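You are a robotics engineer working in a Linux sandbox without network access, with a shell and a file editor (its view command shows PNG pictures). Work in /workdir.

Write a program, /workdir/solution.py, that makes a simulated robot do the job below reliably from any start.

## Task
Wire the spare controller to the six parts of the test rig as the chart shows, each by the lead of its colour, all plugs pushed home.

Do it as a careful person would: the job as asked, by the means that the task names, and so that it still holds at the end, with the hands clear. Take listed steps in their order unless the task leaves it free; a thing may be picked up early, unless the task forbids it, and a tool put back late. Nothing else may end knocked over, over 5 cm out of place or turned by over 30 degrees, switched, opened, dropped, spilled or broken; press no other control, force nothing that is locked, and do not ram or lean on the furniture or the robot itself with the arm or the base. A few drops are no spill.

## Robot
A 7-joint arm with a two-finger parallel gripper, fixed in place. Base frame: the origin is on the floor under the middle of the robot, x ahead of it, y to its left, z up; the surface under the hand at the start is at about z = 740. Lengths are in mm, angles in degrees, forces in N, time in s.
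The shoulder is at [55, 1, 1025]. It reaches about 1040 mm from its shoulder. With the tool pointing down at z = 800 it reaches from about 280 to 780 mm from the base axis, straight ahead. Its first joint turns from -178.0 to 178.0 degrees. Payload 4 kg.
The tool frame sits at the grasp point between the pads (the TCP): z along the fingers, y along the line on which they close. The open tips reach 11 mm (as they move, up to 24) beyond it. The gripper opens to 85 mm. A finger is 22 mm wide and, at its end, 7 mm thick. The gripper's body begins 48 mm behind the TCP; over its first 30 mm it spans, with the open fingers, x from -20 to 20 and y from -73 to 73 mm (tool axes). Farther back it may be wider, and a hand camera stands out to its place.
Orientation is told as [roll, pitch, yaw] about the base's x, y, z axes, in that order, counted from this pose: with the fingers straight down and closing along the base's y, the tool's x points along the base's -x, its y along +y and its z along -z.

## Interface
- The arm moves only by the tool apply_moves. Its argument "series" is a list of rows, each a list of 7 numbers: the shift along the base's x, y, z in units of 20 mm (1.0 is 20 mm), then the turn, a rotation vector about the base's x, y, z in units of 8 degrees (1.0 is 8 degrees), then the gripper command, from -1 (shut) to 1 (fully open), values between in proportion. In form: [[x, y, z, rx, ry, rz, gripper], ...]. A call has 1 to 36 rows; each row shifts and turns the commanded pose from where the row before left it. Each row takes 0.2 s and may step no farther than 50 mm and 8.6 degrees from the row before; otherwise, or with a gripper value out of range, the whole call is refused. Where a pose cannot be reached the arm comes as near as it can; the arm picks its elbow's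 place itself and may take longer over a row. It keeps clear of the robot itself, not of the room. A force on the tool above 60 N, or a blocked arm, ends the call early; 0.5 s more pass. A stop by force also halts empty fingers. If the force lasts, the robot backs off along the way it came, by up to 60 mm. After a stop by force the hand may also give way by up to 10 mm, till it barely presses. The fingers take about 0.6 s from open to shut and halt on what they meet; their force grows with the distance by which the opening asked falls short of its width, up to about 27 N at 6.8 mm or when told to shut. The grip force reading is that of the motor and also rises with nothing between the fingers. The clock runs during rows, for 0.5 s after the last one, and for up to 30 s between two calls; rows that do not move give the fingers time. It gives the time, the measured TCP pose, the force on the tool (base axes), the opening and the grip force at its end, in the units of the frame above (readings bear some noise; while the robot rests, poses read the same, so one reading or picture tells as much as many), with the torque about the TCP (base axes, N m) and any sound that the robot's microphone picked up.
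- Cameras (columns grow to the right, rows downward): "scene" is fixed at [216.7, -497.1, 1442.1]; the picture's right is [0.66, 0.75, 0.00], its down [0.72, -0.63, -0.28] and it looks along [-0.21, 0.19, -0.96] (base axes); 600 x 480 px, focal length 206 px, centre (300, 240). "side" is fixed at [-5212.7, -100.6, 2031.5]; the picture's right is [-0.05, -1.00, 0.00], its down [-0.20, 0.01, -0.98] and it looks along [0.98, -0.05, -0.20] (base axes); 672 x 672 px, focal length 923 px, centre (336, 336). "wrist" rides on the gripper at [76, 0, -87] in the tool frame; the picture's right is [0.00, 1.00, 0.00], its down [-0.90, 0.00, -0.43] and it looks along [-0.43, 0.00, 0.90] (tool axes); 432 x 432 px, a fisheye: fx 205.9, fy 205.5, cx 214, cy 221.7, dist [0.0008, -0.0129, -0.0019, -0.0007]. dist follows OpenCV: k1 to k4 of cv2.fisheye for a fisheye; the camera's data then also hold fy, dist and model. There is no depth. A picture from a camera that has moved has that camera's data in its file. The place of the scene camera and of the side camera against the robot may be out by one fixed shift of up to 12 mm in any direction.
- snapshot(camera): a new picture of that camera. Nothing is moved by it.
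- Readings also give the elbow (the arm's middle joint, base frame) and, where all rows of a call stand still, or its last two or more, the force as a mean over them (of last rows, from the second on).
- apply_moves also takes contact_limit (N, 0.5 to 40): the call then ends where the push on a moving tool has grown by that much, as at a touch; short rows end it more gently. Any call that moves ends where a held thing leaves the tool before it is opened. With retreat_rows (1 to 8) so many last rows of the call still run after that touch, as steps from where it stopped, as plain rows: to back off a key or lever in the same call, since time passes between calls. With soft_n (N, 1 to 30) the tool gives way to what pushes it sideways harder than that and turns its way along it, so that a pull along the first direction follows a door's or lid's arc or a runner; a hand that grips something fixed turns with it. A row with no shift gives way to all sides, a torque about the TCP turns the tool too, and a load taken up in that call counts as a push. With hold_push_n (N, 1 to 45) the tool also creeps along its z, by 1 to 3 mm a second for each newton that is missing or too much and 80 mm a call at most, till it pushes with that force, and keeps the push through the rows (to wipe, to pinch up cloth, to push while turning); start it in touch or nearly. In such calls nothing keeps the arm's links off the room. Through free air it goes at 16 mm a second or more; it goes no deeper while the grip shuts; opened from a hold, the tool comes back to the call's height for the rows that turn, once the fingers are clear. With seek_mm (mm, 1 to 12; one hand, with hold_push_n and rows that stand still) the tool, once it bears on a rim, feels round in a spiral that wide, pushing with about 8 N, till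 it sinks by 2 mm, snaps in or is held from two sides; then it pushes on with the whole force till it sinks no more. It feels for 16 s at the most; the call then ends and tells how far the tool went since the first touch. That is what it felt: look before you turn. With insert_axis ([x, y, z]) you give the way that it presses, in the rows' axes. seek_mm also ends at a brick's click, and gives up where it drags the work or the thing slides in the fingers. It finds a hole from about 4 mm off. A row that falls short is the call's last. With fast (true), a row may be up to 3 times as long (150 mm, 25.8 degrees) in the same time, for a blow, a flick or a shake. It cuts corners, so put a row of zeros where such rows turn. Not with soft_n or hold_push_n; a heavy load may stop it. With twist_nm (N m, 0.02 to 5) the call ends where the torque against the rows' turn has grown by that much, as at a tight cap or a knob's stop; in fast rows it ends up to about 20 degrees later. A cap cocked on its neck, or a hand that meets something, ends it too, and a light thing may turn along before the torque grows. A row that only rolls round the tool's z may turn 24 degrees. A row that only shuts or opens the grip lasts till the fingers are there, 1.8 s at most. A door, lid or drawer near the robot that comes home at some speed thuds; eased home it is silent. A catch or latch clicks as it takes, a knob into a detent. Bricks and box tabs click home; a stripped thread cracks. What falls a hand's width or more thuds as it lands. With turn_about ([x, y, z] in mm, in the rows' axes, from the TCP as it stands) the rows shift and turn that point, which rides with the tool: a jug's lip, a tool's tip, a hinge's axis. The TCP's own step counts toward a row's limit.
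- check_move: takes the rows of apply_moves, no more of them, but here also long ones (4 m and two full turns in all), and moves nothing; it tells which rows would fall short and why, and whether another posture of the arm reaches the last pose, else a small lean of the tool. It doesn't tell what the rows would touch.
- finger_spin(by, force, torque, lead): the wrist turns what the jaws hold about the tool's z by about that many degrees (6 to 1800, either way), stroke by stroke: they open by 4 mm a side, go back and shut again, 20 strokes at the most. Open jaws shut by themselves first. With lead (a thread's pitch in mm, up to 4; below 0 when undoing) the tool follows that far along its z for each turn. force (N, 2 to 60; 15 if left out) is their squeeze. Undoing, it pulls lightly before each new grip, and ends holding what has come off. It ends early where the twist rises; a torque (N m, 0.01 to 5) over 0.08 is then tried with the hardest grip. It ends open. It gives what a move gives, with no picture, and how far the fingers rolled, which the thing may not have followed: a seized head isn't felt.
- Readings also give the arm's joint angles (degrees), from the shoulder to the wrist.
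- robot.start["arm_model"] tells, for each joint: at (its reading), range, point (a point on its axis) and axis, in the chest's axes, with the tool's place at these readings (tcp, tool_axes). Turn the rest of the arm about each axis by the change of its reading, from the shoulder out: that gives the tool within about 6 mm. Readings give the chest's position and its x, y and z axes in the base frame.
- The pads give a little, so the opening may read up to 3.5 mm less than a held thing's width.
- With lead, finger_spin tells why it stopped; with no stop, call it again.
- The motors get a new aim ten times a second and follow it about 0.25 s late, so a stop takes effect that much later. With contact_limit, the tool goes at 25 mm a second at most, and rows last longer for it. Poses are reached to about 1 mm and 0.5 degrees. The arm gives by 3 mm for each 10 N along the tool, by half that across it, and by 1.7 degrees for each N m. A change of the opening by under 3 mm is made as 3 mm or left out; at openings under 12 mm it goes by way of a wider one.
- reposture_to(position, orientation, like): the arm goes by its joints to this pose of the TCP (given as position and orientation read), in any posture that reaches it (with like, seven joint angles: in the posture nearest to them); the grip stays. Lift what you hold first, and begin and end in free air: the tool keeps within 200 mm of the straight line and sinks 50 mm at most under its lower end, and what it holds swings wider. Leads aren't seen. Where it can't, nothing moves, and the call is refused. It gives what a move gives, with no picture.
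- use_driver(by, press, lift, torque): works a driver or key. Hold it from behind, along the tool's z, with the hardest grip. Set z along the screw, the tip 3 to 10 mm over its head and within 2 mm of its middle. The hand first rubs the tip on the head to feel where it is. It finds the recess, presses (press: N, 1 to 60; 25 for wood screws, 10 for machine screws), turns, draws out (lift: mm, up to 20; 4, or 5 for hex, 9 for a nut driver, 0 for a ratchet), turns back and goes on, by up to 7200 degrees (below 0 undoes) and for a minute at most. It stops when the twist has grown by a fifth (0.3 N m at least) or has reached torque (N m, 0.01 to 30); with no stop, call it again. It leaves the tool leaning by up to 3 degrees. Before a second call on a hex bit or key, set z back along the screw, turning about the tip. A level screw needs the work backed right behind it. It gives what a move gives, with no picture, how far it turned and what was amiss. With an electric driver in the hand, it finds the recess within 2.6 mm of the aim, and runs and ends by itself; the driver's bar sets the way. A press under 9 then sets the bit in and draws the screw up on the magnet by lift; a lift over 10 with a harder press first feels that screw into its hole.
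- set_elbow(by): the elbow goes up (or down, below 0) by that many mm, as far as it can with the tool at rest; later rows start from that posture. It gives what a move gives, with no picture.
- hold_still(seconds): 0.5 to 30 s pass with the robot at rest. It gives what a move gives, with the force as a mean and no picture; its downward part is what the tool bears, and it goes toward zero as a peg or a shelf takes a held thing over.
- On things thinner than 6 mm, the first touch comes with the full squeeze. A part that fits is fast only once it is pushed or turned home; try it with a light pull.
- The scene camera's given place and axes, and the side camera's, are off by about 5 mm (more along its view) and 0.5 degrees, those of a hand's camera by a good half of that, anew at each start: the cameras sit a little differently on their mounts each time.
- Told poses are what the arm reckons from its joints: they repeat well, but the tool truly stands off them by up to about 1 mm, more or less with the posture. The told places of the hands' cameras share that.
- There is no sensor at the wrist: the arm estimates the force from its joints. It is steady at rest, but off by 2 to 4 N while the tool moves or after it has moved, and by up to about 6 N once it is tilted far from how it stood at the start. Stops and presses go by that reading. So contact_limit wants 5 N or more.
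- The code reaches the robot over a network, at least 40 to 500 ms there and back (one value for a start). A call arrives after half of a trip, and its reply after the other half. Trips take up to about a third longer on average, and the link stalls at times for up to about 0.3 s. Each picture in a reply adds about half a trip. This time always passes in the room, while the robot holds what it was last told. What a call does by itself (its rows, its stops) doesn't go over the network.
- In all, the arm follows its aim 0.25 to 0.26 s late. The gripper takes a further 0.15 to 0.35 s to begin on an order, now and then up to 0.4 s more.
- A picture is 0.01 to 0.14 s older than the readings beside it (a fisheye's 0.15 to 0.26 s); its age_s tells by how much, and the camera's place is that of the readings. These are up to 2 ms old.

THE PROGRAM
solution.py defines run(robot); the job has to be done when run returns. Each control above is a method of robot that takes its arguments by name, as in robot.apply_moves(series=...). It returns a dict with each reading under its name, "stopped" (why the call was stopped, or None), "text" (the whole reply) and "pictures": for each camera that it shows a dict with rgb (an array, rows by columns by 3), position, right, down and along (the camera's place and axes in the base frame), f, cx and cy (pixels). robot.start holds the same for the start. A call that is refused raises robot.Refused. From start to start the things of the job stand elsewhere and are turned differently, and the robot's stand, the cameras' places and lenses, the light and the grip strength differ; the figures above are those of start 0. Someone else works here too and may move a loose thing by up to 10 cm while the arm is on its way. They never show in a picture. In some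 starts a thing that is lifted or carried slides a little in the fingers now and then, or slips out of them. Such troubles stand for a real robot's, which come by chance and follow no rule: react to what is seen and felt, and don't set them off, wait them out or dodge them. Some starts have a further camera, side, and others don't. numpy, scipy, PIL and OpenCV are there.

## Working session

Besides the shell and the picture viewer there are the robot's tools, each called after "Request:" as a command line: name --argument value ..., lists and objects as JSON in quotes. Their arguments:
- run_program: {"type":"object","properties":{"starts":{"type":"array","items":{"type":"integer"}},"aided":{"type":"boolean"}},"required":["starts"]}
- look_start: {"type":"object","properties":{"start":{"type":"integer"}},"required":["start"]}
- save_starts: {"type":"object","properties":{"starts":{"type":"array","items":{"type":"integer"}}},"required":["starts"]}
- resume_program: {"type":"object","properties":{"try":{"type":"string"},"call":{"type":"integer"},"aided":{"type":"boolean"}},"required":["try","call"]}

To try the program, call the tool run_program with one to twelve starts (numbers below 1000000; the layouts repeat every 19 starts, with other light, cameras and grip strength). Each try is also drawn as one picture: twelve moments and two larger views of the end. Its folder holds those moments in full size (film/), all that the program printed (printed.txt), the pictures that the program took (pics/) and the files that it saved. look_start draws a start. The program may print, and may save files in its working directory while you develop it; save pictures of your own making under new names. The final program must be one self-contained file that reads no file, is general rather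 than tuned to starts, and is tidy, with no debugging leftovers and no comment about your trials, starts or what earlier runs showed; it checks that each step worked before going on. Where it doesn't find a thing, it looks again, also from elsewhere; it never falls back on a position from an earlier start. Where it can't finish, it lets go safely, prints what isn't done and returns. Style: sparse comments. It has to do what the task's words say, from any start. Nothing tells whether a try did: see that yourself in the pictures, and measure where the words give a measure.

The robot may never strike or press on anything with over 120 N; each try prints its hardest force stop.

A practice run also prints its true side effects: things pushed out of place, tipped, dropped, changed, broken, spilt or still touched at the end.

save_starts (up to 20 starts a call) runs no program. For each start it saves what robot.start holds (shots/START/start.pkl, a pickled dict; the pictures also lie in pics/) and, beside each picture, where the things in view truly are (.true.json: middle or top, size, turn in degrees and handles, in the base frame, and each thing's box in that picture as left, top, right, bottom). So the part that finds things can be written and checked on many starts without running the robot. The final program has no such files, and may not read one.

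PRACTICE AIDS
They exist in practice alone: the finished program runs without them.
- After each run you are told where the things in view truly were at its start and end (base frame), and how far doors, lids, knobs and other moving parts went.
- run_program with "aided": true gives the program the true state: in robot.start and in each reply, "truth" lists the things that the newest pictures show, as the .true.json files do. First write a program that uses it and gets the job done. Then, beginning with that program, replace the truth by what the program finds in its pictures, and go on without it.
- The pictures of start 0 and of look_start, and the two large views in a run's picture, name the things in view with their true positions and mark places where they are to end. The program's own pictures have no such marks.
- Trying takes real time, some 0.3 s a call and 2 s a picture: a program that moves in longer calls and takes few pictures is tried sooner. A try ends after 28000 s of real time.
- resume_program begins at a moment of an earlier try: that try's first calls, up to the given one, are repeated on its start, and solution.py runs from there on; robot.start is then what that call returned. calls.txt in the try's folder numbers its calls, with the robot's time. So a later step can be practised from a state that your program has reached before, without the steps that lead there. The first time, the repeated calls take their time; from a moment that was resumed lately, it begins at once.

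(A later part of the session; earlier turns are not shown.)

Request:
run_program --starts '[76,78,79,81,83,85,87,88,89,90,91,94]'

```text
start 76: the program ran to its end; ended at 913 s after 560 calls; force stops 0; side effects: none; picture: runs/027_start76/film.png
truly, at the start (base frame, mm): blue lead middle [406.0, -422.0, 743.0]; blue plug middle [681.0, -420.0, 746.0], turned 101.0 degrees; blue plug middle [130.0, -425.0, 746.0], turned 88.0 degrees; red lead middle [443.0, -225.0, 743.0]; red plug middle [717.0, -257.0, 746.0], turned 10.0 degrees; red plug middle [168.0, -197.0, 746.0], turned 25.0 degrees; orange lead middle [325.0, -368.0, 743.0]; orange plug middle [601.0, -361.0, 746.0], turned 26.0 degrees; orange plug middle [49.0, -375.0, 746.0], turned -4.0 degrees; yellow lead middle [137.0, -306.0, 743.0]; yellow plug middle [400.0, -251.0, 746.0], turned -85.0 degrees; yellow plug middle [-134.0, -317.0, 746.0], turned 100.0 degrees; green lead middle [215.0, -430.0, 743.0]; green plug middle [489.0, -472.0, 746.0], turned 63.0 degrees; green plug middle [-62.0, -416.0, 746.0], turned 47.0 degrees; white lead middle [176.0, -266.0, 743.0]
truly, at the end (base frame, mm): blue lead middle [452.0, -333.0, 756.0]; blue plug middle [567.0, -466.0, 784.0], turned -36.0 degrees; blue plug middle [400.0, -466.0, 784.0], turned 73.0 degrees; red lead middle [506.0, -342.0, 760.0]; red plug middle [657.0, -466.0, 785.0], turned 148.0 degrees; red plug middle [356.0, -466.0, 784.0], turned 103.0 degrees; orange lead middle [420.0, -353.0, 758.0]; orange plug middle [477.0, -466.0, 785.0], turned -65.0 degrees; orange plug middle [312.0, -466.0, 784.0], turned 62.0 degrees; yellow lead middle [130.0, -337.0, 758.0]; yellow plug middle [268.0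, -466.0, 784.0], turned -98.0 degrees; yellow plug middle [13.0, -466.0, 785.0], turned 99.0 degrees; green lead middle [156.0, -325.0, 759.0]; green plug middle [224.0, -468.0, 785.0], turned -84.0 degrees; green plug middle [103.0, -468.0, 784.0], turned 27.0 degrees; white lead middle [54.0, -333.0, 760.0]
Planning anew: the arm stopped short.
All six leads are wired as the chart shows, and every plug is home.

start 78: the program ran to its end; ended at 1235 s after 685 calls; force stops 0; side effects: none; picture: runs/027_start78/film.png
truly, at the start (base frame, mm): blue lead middle [456.0, 332.0, 743.0]; blue plug middle [413.0, 603.0, 746.0], turned -166.0 degrees; blue plug middle [466.0, 58.0, 749.0], turned 8.0 degrees; red lead middle [406.0, 277.0, 743.0]; red plug middle [455.0, 548.0, 746.0], turned -101.0 degrees; red plug middle [361.0, 5.0, 746.0], turned 172.0 degrees; orange lead middle [521.0, 204.0, 743.0]; orange plug middle [536.0, 480.0, 746.0], turned 93.0 degrees; orange plug middle [504.0, -71.0, 746.0], turned 24.0 degrees; yellow lead middle [327.0, 46.0, 743.0]; yellow plug middle [342.0, 321.0, 746.0], turned 19.0 degrees; yellow plug middle [311.0, -229.0, 746.0], turned 145.0 degrees; green lead middle [468.0, 96.0, 743.0]; green plug middle [441.0, 371.0, 746.0], turned 13.0 degrees; green plug middle [499.0, -179.0, 746.0], turned -164.0 degrees; white lead middle [496.0, 20.0, 744.0]
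truly, at the end (base frame, mm): blue lead middle [442.0, 406.0, 760.0]; blue plug middle [565.0, 468.0, 785.0], turned 96.0 degrees; blue plug middle [565.0, 301.0, 785.0], turned -165.0 degrees; red lead middle [451.0, 390.0, 759.0]; red plug middle [565.0, 557.0, 785.0], turned 90.0 degrees; red plug middle [566.0, 256.0, 785.0], turned 90.0 degrees; orange lead middle [459.0, 234.0, 758.0]; orange plug middle [566.0, 377.0, 785.0], turned 27.0 degrees; orange plug middle [565.0, 212.0, 784.0], turned 116.0 degrees; yellow lead middle [434.0, 42.0, 760.0]; yellow plug middle [566.0, 168.0, 785.0], turned -18.0 degrees; yellow plug middle [566.0, -87.0, 785.0], turned 122.0 degrees; green lead middle [488.0, 148.0, 768.0]; green plug middle [568.0, 124.0, 785.0], turned -76.0 degrees; green plug middle [568.0, 3.0, 785.0], turned -91.0 degrees; white lead middle [435.0, -41.0, 756.0]
Planning anew: there is no room for the fingers.
Planning anew: there is no room for the fingers.
Planning anew: the cord is not to be seen there.
Planning anew: there is no room for the fingers.
All six leads are wired as the chart shows, and every plug is home.

start 79: the program ran to its end; ended at 1127 s after 637 calls; force stops 0; side effects: none; picture: runs/027_start79/film.png
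truly, at the start (base frame, mm): blue lead middle [468.0, -303.0, 743.0]; blue plug middle [744.0, -308.0, 746.0], turned -7.0 degrees; blue plug middle [194.0, -282.0, 746.0], turned -16.0 degrees; red lead middle [314.0, -212.0, 743.0]; red plug middle [583.0, -211.0, 746.0], turned -102.0 degrees; red plug middle [41.0, -215.0, 746.0], turned -90.0 degrees; orange lead middle [416.0, -421.0, 743.0]; orange plug middle [691.0, -424.0, 746.0], turned -96.0 degrees; orange plug middle [141.0, -421.0, 746.0], turned 15.0 degrees; yellow lead middle [430.0, -216.0, 743.0]; yellow plug middle [703.0, -224.0, 746.0], turned -67.0 degrees; yellow plug middle [158.0, -202.0, 746.0], turned 101.0 degrees; green lead middle [323.0, -387.0, 743.0]; green plug middle [596.0, -441.0, 746.0], turned 161.0 degrees; green plug middle [48.0, -345.0, 746.0], turned 46.0 degrees; white lead middle [357.0, -324.0, 743.0]
truly, at the end (base frame, mm): blue lead middle [595.0, -328.0, 757.0]; blue plug middle [667.0, -466.0, 785.0], turned -6.0 degrees; blue plug middle [500.0, -466.0, 785.0], turned 39.0 degrees; red lead middle [607.0, -341.0, 760.0]; red plug middle [456.0, -466.0, 784.0], turned 162.0 degrees; orange lead middle [447.0, -421.0, 755.0]; orange plug middle [577.0, -466.0, 785.0], turned 159.0 degrees; orange plug middle [412.0, -466.0, 785.0], turned 8.0 degrees; yellow lead middle [241.0, -334.0, 760.0]; yellow plug middle [368.0, -466.0, 785.0], turned -87.0 degrees; yellow plug middle [113.0, -466.0, 785.0], turned 158.0 degrees; green lead middle [235.0, -332.0, 756.0]; green plug middle [324.0, -468.0, 785.0], turned -70.0 degrees; green plug middle [203.0, -468.0, 785.0], turned 125.0 degrees; white lead middle [113.0, -361.0, 760.0]; white plug middle [280.0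, -468.0, 785.0], turned -32.0 degrees
Planning anew: there is no room for the fingers.
Planning anew: there is no room for the fingers.
All six leads are wired as the chart shows, and every plug is home.

start 81: the program ran to its end; ended at 1052 s after 675 calls; force stops 0; side effects: none; picture: runs/027_start81/film.png
truly, at the start (base frame, mm): blue lead middle [440.0, 406.0, 743.0]; blue plug middle [385.0, 677.0, 746.0], turned 96.0 degrees; blue plug middle [495.0, 136.0, 746.0], turned -175.0 degrees; red lead middle [255.0, 236.0, 743.0]; red plug middle [252.0, 512.0, 746.0], turned 144.0 degrees; red plug middle [258.0, -40.0, 746.0], turned 151.0 degrees; orange lead middle [408.0, 316.0, 743.0]; orange plug middle [371.0, 590.0, 746.0], turned 110.0 degrees; yellow lead middle [332.0, 157.0, 743.0]; yellow plug middle [295.0, 430.0, 746.0], turned 25.0 degrees; yellow plug middle [383.0, -113.0, 746.0], turned -140.0 degrees; green lead middle [499.0, 289.0, 743.0]; white lead middle [364.0, 85.0, 743.0]; white plug middle [378.0, 362.0, 746.0], turned -9.0 degrees; white plug middle [340.0, -192.0, 746.0], turned -177.0 degrees
truly, at the end (base frame, mm): blue lead middle [382.0, 451.0, 756.0]; blue plug middle [515.0, 517.0, 785.0], turned -36.0 degrees; blue plug middle [516.0, 350.0, 785.0], turned 102.0 degrees; red lead middle [391.0, 461.0, 761.0]; red plug middle [516.0, 306.0, 785.0], turned -135.0 degrees; orange lead middle [410.0, 375.0, 759.0]; orange plug middle [515.0, 427.0, 785.0], turned -11.0 degrees; orange plug middle [516.0, 262.0, 785.0], turned 169.0 degrees; yellow lead middle [384.0, 91.0, 759.0]; yellow plug middle [516.0, 218.0, 785.0], turned 17.0 degrees; yellow plug middle [516.0, -37.0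, 784.0], turned -173.0 degrees; green lead middle [451.0, 189.0, 755.0]; green plug middle [518.0, 174.0, 785.0], turned 57.0 degrees; green plug middle [518.0, 53.0, 785.0], turned 90.0 degrees; white lead middle [386.0, 16.0, 757.0]; white plug middle [518.0, 130.0, 785.0], turned 70.0 degrees
Planning anew: there is no room for the fingers.
Planning anew: there is no room for the fingers.
Planning anew: there is no room for the fingers.
All six leads are wired as the chart shows, and every plug is home.

start 83: the program ran to its end; ended at 873 s after 560 calls; force stops 0; side effects: none; picture: runs/027_start83/film.png
truly, at the start (base frame, mm): blue lead middle [502.0, 292.0, 743.0]; blue plug middle [485.0, 568.0, 746.0], turned 97.0 degrees; blue plug middle [519.0, 17.0, 746.0], turned 157.0 degrees; red lead middle [400.0, 204.0, 743.0]; red plug middle [403.0, 479.0, 746.0], turned 143.0 degrees; red plug middle [397.0, -72.0, 746.0], turned 149.0 degrees; orange lead middle [643.0, 311.0, 743.0]; orange plug middle [654.0, 586.0, 746.0], turned 169.0 degrees; orange plug middle [628.0, 35.0, 746.0], turned 75.0 degrees; yellow lead middle [440.0, 160.0, 743.0]; yellow plug middle [437.0, 436.0, 746.0], turned 23.0 degrees; yellow plug middle [444.0, -116.0, 746.0], turned 149.0 degrees; green lead middle [622.0, 191.0, 743.0]; green plug middle [625.0, 468.0, 746.0], turned 23.0 degrees; green plug middle [605.0, -86.0, 746.0], turned 161.0 degrees; white lead middle [489.0, 106.0, 743.0]
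truly, at the end (base frame, mm): blue lead middle [532.0, 393.0, 760.0]; blue plug middle [666.0, 467.0, 785.0], turned 85.0 degrees; blue plug middle [665.0, 301.0, 785.0], turned 177.0 degrees; red lead middle [540.0, 400.0, 761.0]; red plug middle [666.0, 257.0, 785.0], turned 148.0 degrees; orange lead middle [591.0, 216.0, 759.0]; orange plug middle [665.0, 378.0, 785.0], turned -90.0 degrees; orange plug middle [665.0, 213.0, 784.0], turned 148.0 degrees; yellow lead middle [534.0, 41.0, 760.0]; yellow plug middle [666.0, 169.0, 785.0], turned -13.0 degrees; yellow plug middle [666.0, -87.0, 785.0], turned 118.0 degrees; green lead middle [606.0, 125.0, 755.0]; green plug middle [668.0, 124.0, 785.0], turned 84.0 degrees; green plug middle [668.0, 3.0, 785.0], turned -69.0 degrees; white lead middle [534.0, -50.0, 758.0]; white plug middle [668.0, 80.0, 785.0], turned -10.0 degrees
Planning anew: there is no room for the fingers.
Planning anew: there is no room for the fingers.
Planning anew: there is no room for the fingers.
All six leads are wired as the chart shows, and every plug is home.

start 85: the program ran to its end; ended at 1020 s after 639 calls; force stops 0; side effects: none; picture: runs/027_start85/film.png
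truly, at the start (base frame, mm): blue lead middle [331.0, 436.0, 743.0]; blue plug middle [348.0, 711.0, 746.0], turned 90.0 degrees; blue plug middle [313.0, 161.0, 746.0], turned 150.0 degrees; red lead middle [269.0, 360.0, 743.0]; red plug middle [302.0, 634.0, 746.0], turned 129.0 degrees; red plug middle [237.0, 86.0, 746.0], turned 133.0 degrees; orange lead middle [484.0, 493.0, 743.0]; orange plug middle [490.0, 769.0, 746.0], turned 107.0 degrees; orange plug middle [477.0, 218.0, 746.0], turned 86.0 degrees; yellow lead middle [277.0, 275.0, 743.0]; yellow plug middle [267.0, 550.0, 746.0], turned -92.0 degrees; yellow plug middle [273.0, -1.0, 746.0], turned 121.0 degrees; green lead middle [393.0, 332.0, 743.0]; green plug middle [409.0, 610.0, 746.0], turned 1.0 degrees; green plug middle [378.0, 54.0, 746.0], turned 172.0 degrees; white lead middle [420.0, 187.0, 743.0]
truly, at the end (base frame, mm): blue lead middle [386.0, 509.0, 757.0]; blue plug middle [516.0, 450.0, 784.0], turned -179.0 degrees; red lead middle [391.0, 556.0, 760.0]; red plug middle [515.0, 406.0, 784.0], turned -145.0 degrees; orange lead middle [392.0, 407.0, 757.0]; orange plug middle [516.0, 527.0, 785.0], turned 33.0 degrees; orange plug middle [516.0, 362.0, 784.0], turned -168.0 degrees; yellow lead middle [384.0, 193.0, 760.0]; yellow plug middle [516.0, 318.0, 784.0], turned 12.0 degrees; yellow plug middle [516.0, 63.0, 785.0], turned -112.0 degrees; green lead middle [379.0, 229.0, 757.0]; green plug middle [518.0, 274.0, 785.0], turned 37.0 degrees; green plug middle [518.0, 153.0, 784.0], turned 176.0 degrees; white lead middle [430.0, 96.0, 754.0]; white plug middle [518.0, 230.0, 784.0], turned -58.0 degrees; white plug middle [518.0, -27.0, 784.0], turned -169.0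 degrees
Planning anew: there is no room for the fingers.
Planning anew: the fingers shut to 0.0 mm.
All six leads are wired as the chart shows, and every plug is home.

start 87: the program ran to its end; ended at 1235 s after 763 calls; force stops 0; side effects: none; picture: runs/027_start87/film.png
truly, at the start (base frame, mm): blue lead middle [464.0, 200.0, 743.0]; blue plug middle [462.0, 476.0, 746.0], turned 73.0 degrees; blue plug middle [468.0, -76.0, 746.0], turned 130.0 degrees; red lead middle [448.0, 407.0, 743.0]; red plug middle [446.0, 682.0, 746.0], turned 135.0 degrees; red plug middle [450.0, 131.0, 746.0], turned 155.0 degrees; orange lead middle [552.0, 377.0, 743.0]; orange plug middle [520.0, 651.0, 746.0], turned 122.0 degrees; orange plug middle [583.0, 103.0, 746.0], turned 91.0 degrees; yellow lead middle [441.0, 103.0, 743.0]; yellow plug middle [446.0, 377.0, 746.0], turned 4.0 degrees; yellow plug middle [471.0, -171.0, 746.0], turned 155.0 degrees; green lead middle [516.0, 203.0, 743.0]; green plug middle [500.0, 480.0, 746.0], turned 8.0 degrees; green plug middle [531.0, -75.0, 746.0], turned 178.0 degrees; white lead middle [385.0, 274.0, 743.0]
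truly, at the end (base frame, mm): blue lead middle [489.0, 466.0, 756.0]; blue plug middle [615.0, 517.0, 785.0], turned 9.0 degrees; blue plug middle [616.0, 350.0, 785.0], turned 152.0 degrees; red lead middle [500.0, 436.0, 760.0]; red plug middle [615.0, 607.0, 785.0], turned 85.0 degrees; red plug middle [615.0, 306.0, 784.0], turned -99.0 degrees; orange lead middle [480.0, 368.0, 761.0]; orange plug middle [615.0, 428.0, 784.0], turned 65.0 degrees; orange plug middle [615.0, 262.0, 784.0], turned 91.0 degrees; yellow lead middle [485.0, 101.0, 761.0]; yellow plug middle [616.0, 218.0, 785.0], turned 34.0 degrees; yellow plug middle [616.0, -37.0, 785.0], turned 153.0 degrees; green lead middle [504.0, 147.0, 764.0]; green plug middle [618.0, 174.0, 785.0], turned 34.0 degrees; green plug middle [618.0, 53.0, 785.0], turned -90.0 degrees; white lead middle [486.0, 11.0, 758.0]
Planning anew: there is no room for the fingers.
Planning anew: there is no room for the fingers.
Planning anew: there is no room for the fingers.
Planning anew: there is no room for the fingers.
Planning anew: there is no room for the fingers.
Planning anew: there is no room for the fingers.
Planning anew: there is no room for the fingers.
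All six leads are wired as the chart shows, and every plug is home.

start 88: the program ran to its end; ended at 1239 s after 619 calls; force stops 0; side effects: none; picture: runs/027_start88/film.png
truly, at the start (base frame, mm): blue lead middle [272.0, -476.0, 743.0]; blue plug middle [543.0, -516.0, 746.0], turned -21.0 degrees; blue plug middle [-2.0, -465.0, 746.0], turned -18.0 degrees; red lead middle [394.0, -265.0, 743.0]; red plug middle [670.0, -278.0, 746.0], turned 51.0 degrees; red plug middle [119.0, -252.0, 746.0], turned 57.0 degrees; orange lead middle [361.0, -481.0, 743.0]; orange plug middle [630.0, -471.0, 746.0], turned -101.0 degrees; orange plug middle [89.0, -503.0, 746.0], turned -92.0 degrees; yellow lead middle [217.0, -291.0, 743.0]; yellow plug middle [493.0, -299.0, 746.0], turned -69.0 degrees; yellow plug middle [-58.0, -283.0, 746.0], turned 57.0 degrees; green lead middle [303.0, -390.0, 743.0]; green plug middle [580.0, -391.0, 746.0], turned -86.0 degrees; green plug middle [24.0, -388.0, 746.0], turned 84.0 degrees; white lead middle [369.0, -338.0, 743.0]
truly, at the end (base frame, mm): blue lead middle [535.0, -386.0, 758.0]; blue plug middle [617.0, -516.0, 785.0], turned -17.0 degrees; blue plug middle [450.0, -516.0, 785.0], turned 22.0 degrees; red lead middle [551.0, -389.0, 762.0]; red plug middle [707.0, -516.0, 785.0], turned -1.0 degrees; red plug middle [406.0, -516.0, 785.0], turned 32.0 degrees; orange lead middle [497.0, -399.0, 757.0]; orange plug middle [527.0, -516.0, 785.0], turned -15.0 degrees; orange plug middle [362.0, -516.0, 785.0], turned 116.0 degrees; yellow lead middle [184.0, -384.0, 761.0]; yellow plug middle [318.0, -516.0, 785.0], turned -119.0 degrees; yellow plug middle [63.0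, -516.0, 784.0], turned 83.0 degrees; green lead middle [177.0, -386.0, 757.0]; green plug middle [274.0, -518.0, 785.0], turned -104.0 degrees; green plug middle [153.0, -518.0, 785.0], turned 83.0 degrees; white lead middle [104.0, -384.0, 759.0]
Planning anew: there is no room for the fingers.
Planning anew: the fingers shut to 0.0 mm.
Planning anew: there is no room for the fingers.
All six leads are wired as the chart shows, and every plug is home.

start 89: the program ran to its end; ended at 1196 s after 724 calls; force stops 0; side effects: none; picture: runs/027_start89/film.png
truly, at the start (base frame, mm): blue lead middle [314.0, -404.0, 744.0]; blue plug middle [589.0, -424.0, 746.0], turned 175.0 degrees; blue plug middle [39.0, -385.0, 746.0], turned -99.0 degrees; red lead middle [436.0, -239.0, 743.0]; red plug middle [707.0, -280.0, 746.0], turned 84.0 degrees; red plug middle [165.0, -193.0, 746.0], turned 44.0 degrees; orange lead middle [488.0, -412.0, 744.0]; orange plug middle [763.0, -418.0, 746.0], turned -89.0 degrees; orange plug middle [213.0, -413.0, 747.0], turned 123.0 degrees; yellow lead middle [277.0, -230.0, 743.0]; yellow plug middle [550.0, -215.0, 746.0], turned -77.0 degrees; yellow plug middle [4.0, -218.0, 746.0], turned 19.0 degrees; green lead middle [399.0, -373.0, 743.0]; green plug middle [669.0, -335.0, 746.0], turned -79.0 degrees; green plug middle [136.0, -442.0, 746.0], turned 98.0 degrees; white lead middle [177.0, -337.0, 743.0]
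truly, at the end (base frame, mm): blue lead middle [469.0, -369.0, 758.0]; blue plug middle [617.0, -466.0, 785.0], turned -4.0 degrees; blue plug middle [450.0, -466.0, 784.0], turned 66.0 degrees; red lead middle [556.0, -342.0, 759.0]; red plug middle [707.0, -466.0, 785.0], turned -6.0 degrees; red plug middle [406.0, -466.0, 785.0], turned 21.0 degrees; orange lead middle [423.0, -335.0, 755.0]; orange plug middle [527.0, -466.0, 784.0], turned -107.0 degrees; orange plug middle [362.0, -466.0, 784.0], turned 60.0 degrees; yellow lead middle [193.0, -334.0, 759.0]; yellow plug middle [318.0, -466.0, 785.0], turned -77.0 degrees; yellow plug middle [63.0, -466.0, 784.0], turned 155.0 degrees; green lead middle [174.0, -345.0, 758.0]; green plug middle [274.0, -468.0, 785.0], turned -133.0 degrees; green plug middle [153.0, -468.0, 785.0], turned 41.0 degrees; white lead middle [101.0, -334.0, 757.0]
Planning anew: there is no room for the fingers.
Planning anew: the plug would not go in.
Planning anew: there is no room for the fingers.
Planning anew: there is no room for the fingers.
Planning anew: there is no room for the fingers.
All six leads are wired as the chart shows, and every plug is home.

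start 90: the program ran to its end; ended at 198 s after 136 calls; force stops 0; side effects: none; picture: runs/027_start90/film.png
truly, at the start (base frame, mm): blue lead middle [339.0, 388.0, 743.0]; blue plug middle [303.0, 661.0, 746.0], turned 178.0 degrees; blue plug middle [370.0, 115.0, 746.0], turned -135.0 degrees; red lead middle [235.0, 409.0, 743.0]; red plug middle [235.0, 685.0, 746.0], turned 143.0 degrees; red plug middle [234.0, 133.0, 746.0], turned 150.0 degrees; orange lead middle [493.0, 424.0, 743.0]; orange plug middle [497.0, 700.0, 746.0], turned 58.0 degrees; orange plug middle [489.0, 149.0, 746.0], turned 102.0 degrees; yellow lead middle [349.0, 132.0, 743.0]; yellow plug middle [388.0, 405.0, 746.0], turned 175.0 degrees; yellow plug middle [310.0, -141.0, 746.0], turned 77.0 degrees; green lead middle [446.0, 301.0, 743.0]; green plug middle [476.0, 577.0, 746.0], turned -17.0 degrees; green plug middle [417.0, 25.0, 746.0], turned -175.0 degrees; white lead middle [400.0, 218.0, 743.0]
truly, at the end (base frame, mm): blue lead middle [339.0, 388.0, 743.0]; blue plug middle [370.0, 115.0, 746.0], turned -135.0 degrees; orange lead middle [475.0, 422.0, 743.0]; orange plug middle [497.0, 695.0, 746.0], turned 142.0 degrees; orange plug middle [437.0, 151.0, 746.0], turned 124.0 degrees; yellow lead middle [349.0, 132.0, 743.0]; yellow plug middle [388.0, 405.0, 746.0], turned 175.0 degrees; green lead middle [444.0, 301.0, 743.0]; green plug middle [476.0, 577.0, 746.0], turned 27.0 degrees; green plug middle [417.0, 25.0, 746.0], turned 162.0 degrees; white lead middle [400.0, 218.0, 743.0]; white plug middle [500.0, 473.0, 750.0], turned 167.0 degrees; white plug middle [337.0, -51.0, 746.0], turned 157.0 degrees
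Planning anew: the arm stopped short.
Planning anew: the arm stopped short.
Planning anew: the arm stopped short.
Planning anew: the arm stopped short.
Planning anew: the arm stopped short.
Planning anew: the arm stopped short.
Planning anew: the arm stopped short.
Planning anew: the arm stopped short.
Planning anew: the arm stopped short.
Planning anew: the arm stopped short.
Planning anew: the arm stopped short.
Planning anew: the arm stopped short.
Planning anew: the arm stopped short.
Planning anew: the arm stopped short.
Planning anew: the arm stopped short.
Planning anew: the arm stopped short.
Planning anew: the arm stopped short.
Planning anew: the arm stopped short.
Planning anew: the arm stopped short.
Planning anew: the arm stopped short.
Planning anew: the arm stopped short.
Planning anew: the arm stopped short.
Planning anew: the arm stopped short.
Planning anew: the arm stopped short.
Planning anew: the arm stopped short.
Not done: the blue plug for port 1 is not in.
Not done: the blue plug for fan is not in.
Not done: the red plug for port 2 is not in.
Not done: the red plug for battery is not in.
Not done: the orange plug for port 3 is not in.
Not done: the orange plug for igniter is not in.
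Not done: the yellow plug for port 4 is not in.
Not done: the yellow plug for auger is not in.
Not done: the green plug for port 5 is not in.
Not done: the green plug for pit sensor is not in.
Not done: the white plug for port 6 is not in.
Not done: the white plug for meat probe is not in.

start 91: the program ran to its end; ended at 989 s after 621 calls; force stops 0; side effects: none; picture: runs/027_start91/film.png
truly, at the start (base frame, mm): blue lead middle [498.0, 317.0, 743.0]; blue plug middle [441.0, 583.0, 746.0], turned -179.0 degrees; blue plug middle [553.0, 52.0, 746.0], turned 7.0 degrees; red lead middle [426.0, 228.0, 743.0]; red plug middle [442.0, 503.0, 746.0], turned 3.0 degrees; red plug middle [409.0, -48.0, 746.0], turned 135.0 degrees; orange lead middle [585.0, 154.0, 743.0]; orange plug middle [591.0, 430.0, 746.0], turned 105.0 degrees; orange plug middle [579.0, -121.0, 746.0], turned 84.0 degrees; yellow lead middle [383.0, -12.0, 743.0]; yellow plug middle [378.0, 264.0, 746.0], turned 23.0 degrees; yellow plug middle [389.0, -288.0, 746.0], turned 149.0 degrees; green lead middle [497.0, 174.0, 743.0]; green plug middle [496.0, 449.0, 746.0], turned -9.0 degrees; green plug middle [493.0, -103.0, 746.0], turned -171.0 degrees; white lead middle [465.0, 18.0, 743.0]
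truly, at the end (base frame, mm): blue lead middle [478.0, 350.0, 757.0]; blue plug middle [615.0, 417.0, 785.0], turned -20.0 degrees; blue plug middle [616.0, 250.0, 785.0], turned 122.0 degrees; red lead middle [491.0, 361.0, 762.0]; red plug middle [615.0, 508.0, 784.0], turned -21.0 degrees; red plug middle [615.0, 207.0, 785.0], turned 156.0 degrees; orange lead middle [486.0, 236.0, 757.0]; orange plug middle [615.0, 328.0, 784.0], turned -86.0 degrees; orange plug middle [615.0, 163.0, 784.0], turned 156.0 degrees; yellow lead middle [484.0, -8.0, 761.0]; yellow plug middle [616.0, 118.0, 784.0], turned -7.0 degrees; yellow plug middle [616.0, -137.0, 785.0], turned 112.0 degrees; green lead middle [485.0, -15.0, 758.0]; green plug middle [618.0, 74.0, 785.0], turned 16.0 degrees; green plug middle [618.0, -47.0, 785.0], turned 175.0 degrees; white lead middle [483.0, -98.0, 759.0]
Planning anew: there is no room for the fingers.
Planning anew: there is no room for the fingers.
Planning anew: there is no room for the fingers.
All six leads are wired as the chart shows, and every plug is home.

start 94: the program ran to its end; ended at 967 s after 547 calls; force stops 0; side effects: none; picture: runs/027_start94/film.png
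truly, at the start (base frame, mm): blue lead middle [547.0, 275.0, 743.0]; blue plug middle [498.0, 545.0, 746.0], turned 180.0 degrees; blue plug middle [600.0, 6.0, 746.0], turned 7.0 degrees; red lead middle [364.0, 319.0, 743.0]; red plug middle [357.0, 594.0, 746.0], turned 145.0 degrees; red plug middle [371.0, 43.0, 746.0], turned 151.0 degrees; orange lead middle [502.0, 274.0, 745.0]; orange plug middle [549.0, 546.0, 746.0], turned 170.0 degrees; orange plug middle [476.0, 0.0, 746.0], turned -6.0 degrees; yellow lead middle [399.0, 61.0, 743.0]; yellow plug middle [388.0, 337.0, 746.0], turned 25.0 degrees; yellow plug middle [410.0, -214.0, 746.0], turned 150.0 degrees; green lead middle [575.0, 309.0, 744.0]; green plug middle [563.0, 33.0, 746.0], turned 21.0 degrees; white lead middle [532.0, 194.0, 743.0]; white plug middle [563.0, 466.0, 746.0], turned 26.0 degrees
truly, at the end (base frame, mm): blue lead middle [477.0, 439.0, 756.0]; blue plug middle [615.0, 517.0, 785.0], turned -24.0 degrees; blue plug middle [615.0, 350.0, 784.0], turned 166.0 degrees; red lead middle [491.0, 455.0, 762.0]; red plug middle [615.0, 306.0, 784.0], turned -171.0 degrees; orange lead middle [479.0, 333.0, 759.0]; orange plug middle [616.0, 427.0, 785.0], turned 59.0 degrees; orange plug middle [616.0, 262.0, 785.0], turned 141.0 degrees; yellow lead middle [484.0, 89.0, 760.0]; yellow plug middle [616.0, 218.0, 784.0], turned 15.0 degrees; yellow plug middle [616.0, -37.0, 784.0], turned -149.0 degrees; green lead middle [477.0, 109.0, 756.0]; green plug middle [618.0, 174.0, 785.0], turned 72.0 degrees; green plug middle [618.0, 53.0, 785.0], turned -153.0 degrees; white lead middle [488.0, 17.0, 757.0]; white plug middle [618.0, 130.0, 785.0], turned 37.0 degrees
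Planning anew: there is no room for the fingers.
Planning anew: there is no room for the fingers.
All six leads are wired as the chart shows, and every plug is home.
```

```bash
cd /workdir; ls runs | tail -15; cat runs/027_start90/log.txt | cut -c1-220 | head -120
```

```text
026_start73
026_start74
026_start93
027_start76
027_start78
027_start79
027_start81
027_start83
027_start85
027_start87
027_start88
027_start89
027_start90
027_start91
027_start94
   rig [530.5 290.4 740. ] -0.19 mount [ 2.8  2.5  3.4  0.2 -0.1 -0. ] [11, 9, 7, 7] shoulder [-467. -288.  285.]
   
T 59.0 orange port 3 ['orange', '[ -40.6 -142.1    6. ]', -90.2, 0.0] False  hidden []
   rake [-42.7 -77.4   2. ] ['[-40.9 -77.4  24.7]', 0.0, 40.0, 0.0]
   down [-0.6 -0.2  0.6] [-2.   1.5  2.3]
   raked [-60.2  -0.5   0.8] [-1.2  1.5  2. ]
   TROUBLE Stuck('the arm stopped short') None []
   TROUBLE Stuck('the arm stopped short') None []
   TROUBLE Stuck('the arm stopped short') None []
   TROUBLE Stuck('the arm stopped short') None []
   TROUBLE Stuck('the arm stopped short') None []
   TROUBLE Stuck('the arm stopped short') None []
   TROUBLE Stuck('the arm stopped short') None []
   TROUBLE Stuck('the arm stopped short') None []
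   TROUBLE Stuck('the arm stopped short') None []
   TROUBLE Stuck('the arm stopped short') None []
   TROUBLE Stuck('the arm stopped short') None []
   TROUBLE Stuck('the arm stopped short') None []
   TROUBLE Stuck('the arm stopped short') None []
   TROUBLE Stuck('the arm stopped short') None []
   TROUBLE Stuck('the arm stopped short') None []
   TROUBLE Stuck('the arm stopped short') None []
   TROUBLE Stuck('the arm stopped short') None []
   TROUBLE Stuck('the arm stopped short') None []
   TROUBLE Stuck('the arm stopped short') None []
   TROUBLE Stuck('the arm stopped short') None []
   TROUBLE Stuck('the arm stopped short') None []
   TROUBLE Stuck('the arm stopped short') None []
   TROUBLE Stuck('the arm stopped short') None []
   TROUBLE Stuck('the arm stopped short') None []
   TROUBLE Stuck('the arm stopped short') None []
```

```bash
cd /workdir; wc -l src/*.py; cat src/00_head.py src/10_arm.py
```

```text
  150 src/00_head.py
  251 src/10_arm.py
   86 src/20_view.py
  153 src/30_rig.py
  134 src/40_leads.py
  204 src/50_hand.py
  169 src/60_drag.py
  183 src/90_run.py
 1330 total
"""Wire the spare controller to the six parts of the test rig, using the hand camera.

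Once the rig is found, everything is worked out in its frame: the origin is on the bench under the
middle of the row of sockets, x points into the sockets, y to their left and z up.
"""
import time
from collections import Counter, defaultdict, namedtuple
from functools import cached_property
from itertools import product

import cv2
import numpy as np
from scipy import ndimage
from scipy.optimize import least_squares
from scipy.sparse.csgraph import dijkstra
from scipy.spatial.transform import Rotation
from scipy.special import expit

BENCH_Z = 740.0
UP = np.array([0.0, 0.0, 1.0])

# The chart: lead, controller port, part.
CHART = {
    "blue": ("port 1", "fan"),
    "red": ("port 2", "battery"),
    "orange": ("port 3", "igniter"),
    "yellow": ("port 4", "auger"),
    "green": ("port 5", "pit sensor"),
    "white": ("port 6", "meat probe"),
}
HUES = {"red": 3, "orange": 26, "yellow": 49, "green": 137, "blue": 221}

# The rig: sockets along y, and its blocks as (front x, half width, top z).
SOCKETS = {
    "battery": 367, "fan": 277, "igniter": 187,
    "port 1": 110, "port 2": 66, "port 3": 22, "port 4": -22, "port 5": -66, "port 6": -110,
    "pit sensor": -187, "auger": -277, "meat probe": -367,
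}
SOCKET_Z = 45.0
BENCH_EDGE, BENCH_END = -314.0, 615.0
BLOCKS = [(-6, 435, 15), (0, 407, 84), (0, 139, 112), (45, 400, 175), (85, 200, 600)]

# Leads and plugs.
BODY, THICK, RELIEF = 26.0, 12.0, 12.0
PIN = {"blue": 10.0, "red": 10.0, "orange": 10.0, "yellow": 10.0, "green": 14.0, "white": 14.0}
CORD, CORD_Z = 505.0, 2.0
MISFIT = 0.15
LINK_SPAN = 300.0
NEAR_RIG = -62.0
OCTAGON = np.array([(a * s, b * t) for a, b in ((1, 0.6), (0.6, 1)) for s in (-1, 1) for t in (-1, 1)])
PLUG_SOLIDS = [np.array([(x, *corner * size) for x, size in ends for corner in OCTAGON])
               for ends in (((BODY / 2, THICK / 2), (-BODY / 2, THICK / 2)),
                            ((-BODY / 2, 3.8), (-BODY / 2 - RELIEF - 3, 2.0)))]

# The hand, in its tool frame.
DOWN = np.diag([-1.0, 1.0, -1.0])
CAMERA_AT = np.array([76.6, 0.0, -87.6])
CAMERA_AXES = Rotation.from_euler("zy", [90, -25.5], degrees=True).as_matrix()
TIP, PAD = 24.3, 11.0
HEEL = np.array([PAD, 0.0, TIP])
TILT = 15.0
PLUG_OPENING, CORD_OPENING = 22.0, 16.0
SWIVEL = 60.0
HOVER, TRAVEL = 55.0, 110.0
PUSH = 22.0  # any harder, and a plug slides through the fingers

# Steps allowed in all, and in a row without getting a plug in.
MOST_STEPS, PATIENCE = 130, 25

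Pose = namedtuple("Pose", "at yaw tilt roll")


class Stuck(Exception):
    """A step could not be carried out."""


class Blocked(Stuck):
    """A plug can't be taken where it lies."""


# Pictures that make no sense show up as failed fits and empty selections.
MISHAPS = (Stuck, ValueError, IndexError)


def heading(yaw):
    return np.array([np.cos(np.radians(yaw)), np.sin(np.radians(yaw)), 0.0])


def bearing(vector):
    return np.degrees(np.arctan2(vector[1], vector[0]))


def wrap(angle):
    return (angle + 180) % 360 - 180


def turn(yaw, pitch=0.0, roll=0.0):
    """Axes of something that points along yaw, nose up by pitch, rolled about its length."""
    return Rotation.from_euler("yxz", [-pitch, roll, yaw], degrees=True).as_matrix()


def axes(pose):
    return turn(pose.yaw, pose.tilt, pose.roll) @ DOWN


def pose_with(point, at, yaw=0.0, tilt=TILT, roll=0.0):
    """The pose that puts a point of the hand at a place."""
    return Pose(np.asarray(at, float) - turn(yaw, tilt, roll) @ DOWN @ point, yaw, tilt, roll)


def place_of(point, pose):
    return pose.at + axes(pose) @ point


def shifted(pose, by):
    return pose._replace(at=pose.at + by)


def above(pose, by=HOVER):
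    return shifted(pose, by * UP)


def withdrawn(pose, by):
    return shifted(pose, -by * axes(pose)[:, 2])


def line(start, end, step=40.0):
    """Poses from start (left out) to end, close enough together to be one row each."""
    swing = np.abs(np.subtract(end[1:], start[1:]))
    count = max(1, int(np.ceil(max(np.linalg.norm(end.at - start.at) / step,
                                   np.hypot(swing[0] + 0.5 * swing[2], swing[1:].sum()) / 7.5))))
    return [Pose(*(a + (b - a) * k / count for a, b in zip(start, end))) for k in range(1, count + 1)]


class Frame:
    """An upright frame on the bench."""

    def __init__(self, x=0.0, y=0.0, yaw=0.0):
        self.origin, self.yaw, self.axes = np.array([x, y, BENCH_Z]), yaw, turn(yaw)

    def to_base(self, point):
        return self.origin + np.asarray(point) @ self.axes.T

    def from_base(self, point):
        return (np.asarray(point) - self.origin) @ self.axes

    def moved(self, x, y, yaw):
        return Frame(*self.to_base([x, y, 0.0])[:2], self.yaw + yaw)


class Kinematics:
    """The arm's joints, in the base frame.

    With its camera toward the robot, the hand is near the end of the last joint. So the arm works
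    with the wrist flipped and the elbow swung out to the left, which leaves room to turn both ways.
    """

    def __init__(self, start):
        model, chest = start["arm_model"], np.array(start["chest position"])
        self.rest = np.array(model["at"])
        self.points = np.array(model["point"]) + chest
        self.lines = np.array(model["axis"]) / np.linalg.norm(model["axis"], axis=1)[:, None]
        self.tcp, self.tool = np.array(model["tcp"]) + chest, np.array(model["tool_axes"]).T
        self.wrist = self.tool.T @ (self.points[5] - self.tcp)
        self.shoulder = np.array([*self.points[0, :2], self.points[1, 2]])

    def forward(self, joints):
        turns = Rotation.from_rotvec(self.lines * np.radians(joints - self.rest)[:, None]).as_matrix()
        spin, shift, points, lines = np.eye(3), np.zeros(3), [], []
        for point, axis, own in zip(self.points, self.lines, turns):
            points.append(spin @ point + shift)
            lines.append(spin @ axis)
            shift, spin = shift + spin @ (point - own @ point), spin @ own
        return spin @ self.tcp + shift, spin @ self.tool, np.array(points), np.array(lines)

    def _left_and_up(self, wrist):
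        out = (wrist - self.shoulder) / np.linalg.norm(wrist - self.shoulder)
        left = np.cross(UP, out) / np.hypot(*out[:2])
        return left, np.cross(out, left)

    def swivel(self, joints):
        points = self.forward(joints)[2]
        left, up = self._left_and_up(points[5])
        return bearing([(points[3] - self.shoulder) @ up, (points[3] - self.shoulder) @ left])

    def solve(self, at, tool, joints, swivel=None):
        """Joints for a pose, by least motion or with the elbow at a given swivel; None if there are none."""
        joints = np.array(joints, float)
        for _ in range(40):
            tcp, spin, points, lines = self.forward(joints)
            miss = np.r_[(at - tcp) / 300, Rotation.from_matrix(tool @ spin.T).as_rotvec()]
            slope = np.vstack([np.cross(lines, tcp - points).T / 300, lines.T])
            if swivel is not None:
                left, up = self._left_and_up(at + tool @ self.wrist)
                across = heading(swivel)[0] * left - heading(swivel)[1] * up
                miss = np.r_[miss, across @ (self.shoulder - points[3]) / 1000]
                sway = np.cross(lines[:3], points[3] - points[:3]) @ across / 1000
                slope = np.vstack([slope, np.r_[sway, np.zeros(4)]])
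            if np.abs(miss).max() < 5e-4:
                return joints
            change = slope.T @ np.linalg.solve(slope @ slope.T + 1e-5 * np.eye(len(miss)), miss)
            joints += np.degrees(change) * min(1.0, 0.35 / np.abs(change).max())
        return None

    def posture(self, at, tool, yaw, swivel=SWIVEL):
        """The working posture for a pose, whose yaw counts whole turns; None if it is out of reach."""
        out = at + tool @ self.wrist - self.shoulder
        reach = np.linalg.norm(out)
        if not 255 < reach < 722 or np.hypot(*out[:2]) < 170:
            return None
        bend = np.interp(reach, [250, 400, 600, 730], [144, 115, 72, 15])
        guess = [bearing(out) + bend * 0.33, 60, 75, bend, 110, -65, yaw - bearing(out) + 60]
        joints = self.solve(at, tool, guess, swivel)
        return joints if joints is not None and self.roomy(joints) else None

    @staticmethod
    def roomy(joints):
        lowest, highest = [-165, 5, 15, 10, 30, -112, -168], [165, 115, 165, 143, 168, -18, 168]
        return bool(np.all(joints > lowest) and np.all(joints < highest))


def hand_outline(width):
    """Points on the outside of the hand, in its tool frame."""
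    half = width / 2
    fingers = [(PAD, half + 7, TIP), (PAD, half + 14, 8), (14, half + 30, -15), (14, 52 + half / 2, -35),
               (14, 63 + half / 4, -52), (14, 63 + half / 4, -72), (20, half + 18, -15), (20, 45, -78), (38, 25, -85)]
    corners = [(sx * x, sy * y, z) for x, y, z in fingers for sx in (-1, 1) for sy in (-1, 1)]
    corners += [(x, sy * 20, z) for x, z in ((62, -78), (96, -92), (102, -122), (-70, -95)) for sy in (-1, 1)]
    return np.array(corners, float)


def clear_of_rig(pose, width, margin=3.0):
    x, y, z = (pose.at + hand_outline(width) @ axes(pose).T).T
    return not any(np.any((x > front - margin) & (np.abs(y) < half + margin) & (z < top + margin))
                   for front, half, top in BLOCKS)


class Arm:
    """Moves the hand and takes its pictures, in the frame self.frame."""

    def __init__(self, robot):
        self.robot, self.reading = robot, robot.start
        self.kin = Kinematics(robot.start)
        self.frame, self.mount = Frame(), np.zeros(6)
        self.width, self.sounds = 85.0, []
        self.pose = Pose(np.zeros(3), 0.0, 0.0, 0.0)
        self._note(robot.start)

    def _place(self, at, tool):
        pitch, roll, yaw = Rotation.from_matrix(tool @ DOWN).as_euler("yxz", degrees=True)
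        return Pose(at, self.pose.yaw + wrap(yaw - self.pose.yaw), -pitch, roll)

    def _note(self, reading):
        """Take in a reply. The turn that was asked is kept where the noisier reading agrees with it."""
        self.reading = reading
        tool = self.frame.axes.T @ Rotation.from_euler("xyz", reading["orientation"], degrees=True).as_matrix() @ DOWN
        told = self._place(self.frame.from_base(reading["position"]), tool)
        agrees = np.abs(np.subtract(told[1:], self.pose[1:])).max() < 0.8
        self.pose = self.pose._replace(at=told.at) if agrees else told
        if reading.get("heard"):
            self.sounds.append(str(reading["heard"]))
        return reading

    def use_frame(self, frame):
        self.pose = self.pose._replace(yaw=self.pose.yaw + self.frame.yaw - frame.yaw)
        self.frame = frame
        self._note(dict(self.reading, heard=None))

    @property
    def force(self):
        return np.array(self.reading["force"]) @ self.frame.axes

    @property
    def holding(self):
        return self.width == 0 and self.reading["grip_width"] > THICK / 2

    def heard(self, sound):
        """Whether a sound has been heard since this was last asked."""
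        before, self.sounds = self.sounds, [heard for heard in self.sounds if sound not in heard]
        return self.sounds != before

    @property
    def joints(self):
        return np.array(self.reading["joint angles"], float)

    @property
    def shoulder(self):
        return self.frame.from_base(self.kin.shoulder)

    def _in_base(self, pose):
        return self.frame.to_base(pose.at), self.frame.axes @ axes(pose)

    def posture(self, pose):
        return self.kin.posture(*self._in_base(pose), pose.yaw + self.frame.yaw)

    def reaches(self, *poses):
        return all(self.posture(pose) is not None for pose in poses)

    def look(self):
        """A picture from the hand. The camera's place is also the best measure of the hand's pose."""
        time.sleep(0.45)  # pictures lag behind, so the arm has to be at rest for a while
        picture = self.robot.snapshot(camera="wrist")["pictures"]["wrist"]
        view = View(picture, self.frame, self.mount)
        self.pose = self._place(view.hand_at, view.hand_axes)
        return view

    def run(self, poses, **limits):
        """One row for each pose. Returns whether all of them were run."""
        for first in range(0, len(poses), 36):
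            rows, last = [], self.pose
            for pose in poses[first:first + 36]:
                spin = Rotation.from_matrix(axes(pose) @ axes(last).T).as_rotvec(degrees=True)
                rows.append([*map(float, self.frame.axes @ (pose.at - last.at) / 20),
                             *map(float, self.frame.axes @ spin / 8), self.width / 42.5 - 1])
                last = pose
            reading = self.robot.apply_moves(series=rows, **limits)
            log("STOP", reading["time_s"], reading["stopped"]) if reading["stopped"] and "as much as" not in reading["stopped"] else None
            short = reading["stopped"] or any("out of reach" in key for key in reading)
            at = self.frame.from_base(reading["position"])
            self.pose = min(poses[first:first + 36], key=lambda pose: np.linalg.norm(pose.at - at)) if short else last
            self._note(reading)
            if short:
                return False
        return True

    def shift(self, by, step=20.0, **limits):
        return self.run(line(self.pose, shifted(self.pose, by), step), **limits)

    def grip(self, width):
        """Set the opening, and give back the one that the fingers reach."""
        self.width = width
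        self.run([self.pose] * 3)
        return self.reading["grip_width"]

    def raise_elbow(self, by):
        self._note(self.robot.set_elbow(by=float(by)))

    def settle_elbow(self):
        wanted = self.kin.solve(*self._in_base(self.pose), self.joints, SWIVEL)
        if wanted is not None:
            rise = self.kin.forward(wanted)[2][3, 2] - self.kin.forward(self.joints)[2][3, 2]
            if abs(rise) > 8:
                self.raise_elbow(rise)

    def move(self, *goals, step=40.0, **limits):
        """Go through the goals in straight lines, putting the elbow back whenever it would stray."""
        poses = [pose for a, b in zip((self.pose,) + goals, goals) if a is not b for pose in line(a, b, step)]
        while poses:
            joints, count = self.joints, 0
            for pose in poses:
                joints = self.kin.solve(*self._in_base(pose), joints)
                strays = joints is None or not self.kin.roomy(joints) or abs(self.kin.swivel(joints) - SWIVEL) > 20
                if strays and count:
                    break
                if strays:
                    self.settle_elbow()
                    joints = self.joints
                count += 1
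            if not self.run(poses[:count], **limits):
                raise Stuck("the arm stopped short")
            poses = poses[count:]
            if poses:
                self.settle_elbow()
                poses = line(self.pose, poses[0], 45) + poses[1:]

    def fits(self, *poses):
        return all(clear_of_rig(pose, self.width) for pose in poses) and self.reaches(*poses)

    def _raised(self, pose, height):
        levels = (above(pose, rise) for rise in np.arange(height - pose.at[2], 0, -15))
        return next((level for level in levels if self.reaches(level)), pose)

    def travel(self, goal, height):
        """Rise to a height, cross over and come down on the goal."""
        start, end = self._raised(self.pose, height), self._raised(goal, height)
        y, yaw = (start.at[1] + end.at[1]) / 2, (start.yaw + end.yaw) / 2
        bypasses = [[Pose(np.array([x, y, height]), yaw, tilt, 0.0)]
                    for x in (-140, -110, -200) for tilt in (TILT, 0.0, -TILT)]
        for bypass in [[]] + bypasses:
            corners = [start, *bypass, end]
            if self.fits(*[pose for a, b in zip(corners, corners[1:]) for pose in line(a, b, 60)][1:-1]):
                return self.move(*corners, goal)
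        raise Stuck("no way was found for the hand")

    def take_posture(self, pose):
        """Go by the joints into the working posture. Returns whether that could be done."""
        joints = self.posture(pose)
        if joints is None:
            return False
        at, tool = self._in_base(pose)
        try:
            reading = self.robot.reposture_to(
                position=at.tolist(), like=joints.tolist(),
                orientation=Rotation.from_matrix(tool @ DOWN).as_euler("xyz", degrees=True).tolist())
        except self.robot.Refused:
            return False
        self.pose = pose
        self._note(reading)
        return self.kin.roomy(self.joints)
```

```bash
cd /workdir; ls runs/027_start90; cat runs/027_start90/calls.txt | cut -c1-260 | sed -n 20,60p; cat runs/027_start90/printed.txt | head -20
```

```text
calls.txt
film
film.png
log.txt
pics
printed.txt
solution.py
20 52.3 s apply_moves
21 53.1 s snapshot
22 54.5 s apply_moves
23 56.0 s set_elbow
24 59.0 s apply_moves
25 59.7 s snapshot
26 67.3 s apply_moves
27 68.1 s snapshot
28 69.5 s apply_moves
29 71.5 s apply_moves
30 74.7 s apply_moves
31 75.9 s apply_moves
32 77.7 s apply_moves
33 78.9 s apply_moves
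34 80.3 s apply_moves
35 81.5 s set_elbow
36 82.6 s set_elbow
37 83.7 s apply_moves
38 85.1 s apply_moves
39 86.1 s apply_moves
40 87.3 s set_elbow
41 88.3 s apply_moves
42 89.7 s apply_moves
43 90.7 s apply_moves
44 91.8 s set_elbow
45 92.8 s apply_moves
46 94.3 s apply_moves
47 95.3 s apply_moves
48 96.4 s set_elbow
49 97.4 s apply_moves
50 98.9 s apply_moves
51 100.0 s apply_moves
52 101.2 s set_elbow
53 102.2 s apply_moves
54 103.6 s apply_moves
55 104.7 s apply_moves
56 105.8 s set_elbow
57 106.8 s apply_moves
58 108.3 s apply_moves
59 109.3 s apply_moves
60 110.5 s set_elbow
Planning anew: the arm stopped short.
Planning anew: the arm stopped short.
Planning anew: the arm stopped short.
Planning anew: the arm stopped short.
Planning anew: the arm stopped short.
Planning anew: the arm stopped short.
Planning anew: the arm stopped short.
Planning anew: the arm stopped short.
Planning anew: the arm stopped short.
Planning anew: the arm stopped short.
Planning anew: the arm stopped short.
Planning anew: the arm stopped short.
Planning anew: the arm stopped short.
Planning anew: the arm stopped short.
Planning anew: the arm stopped short.
Planning anew: the arm stopped short.
Planning anew: the arm stopped short.
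Planning anew: the arm stopped short.
Planning anew: the arm stopped short.
Planning anew: the arm stopped short.
```

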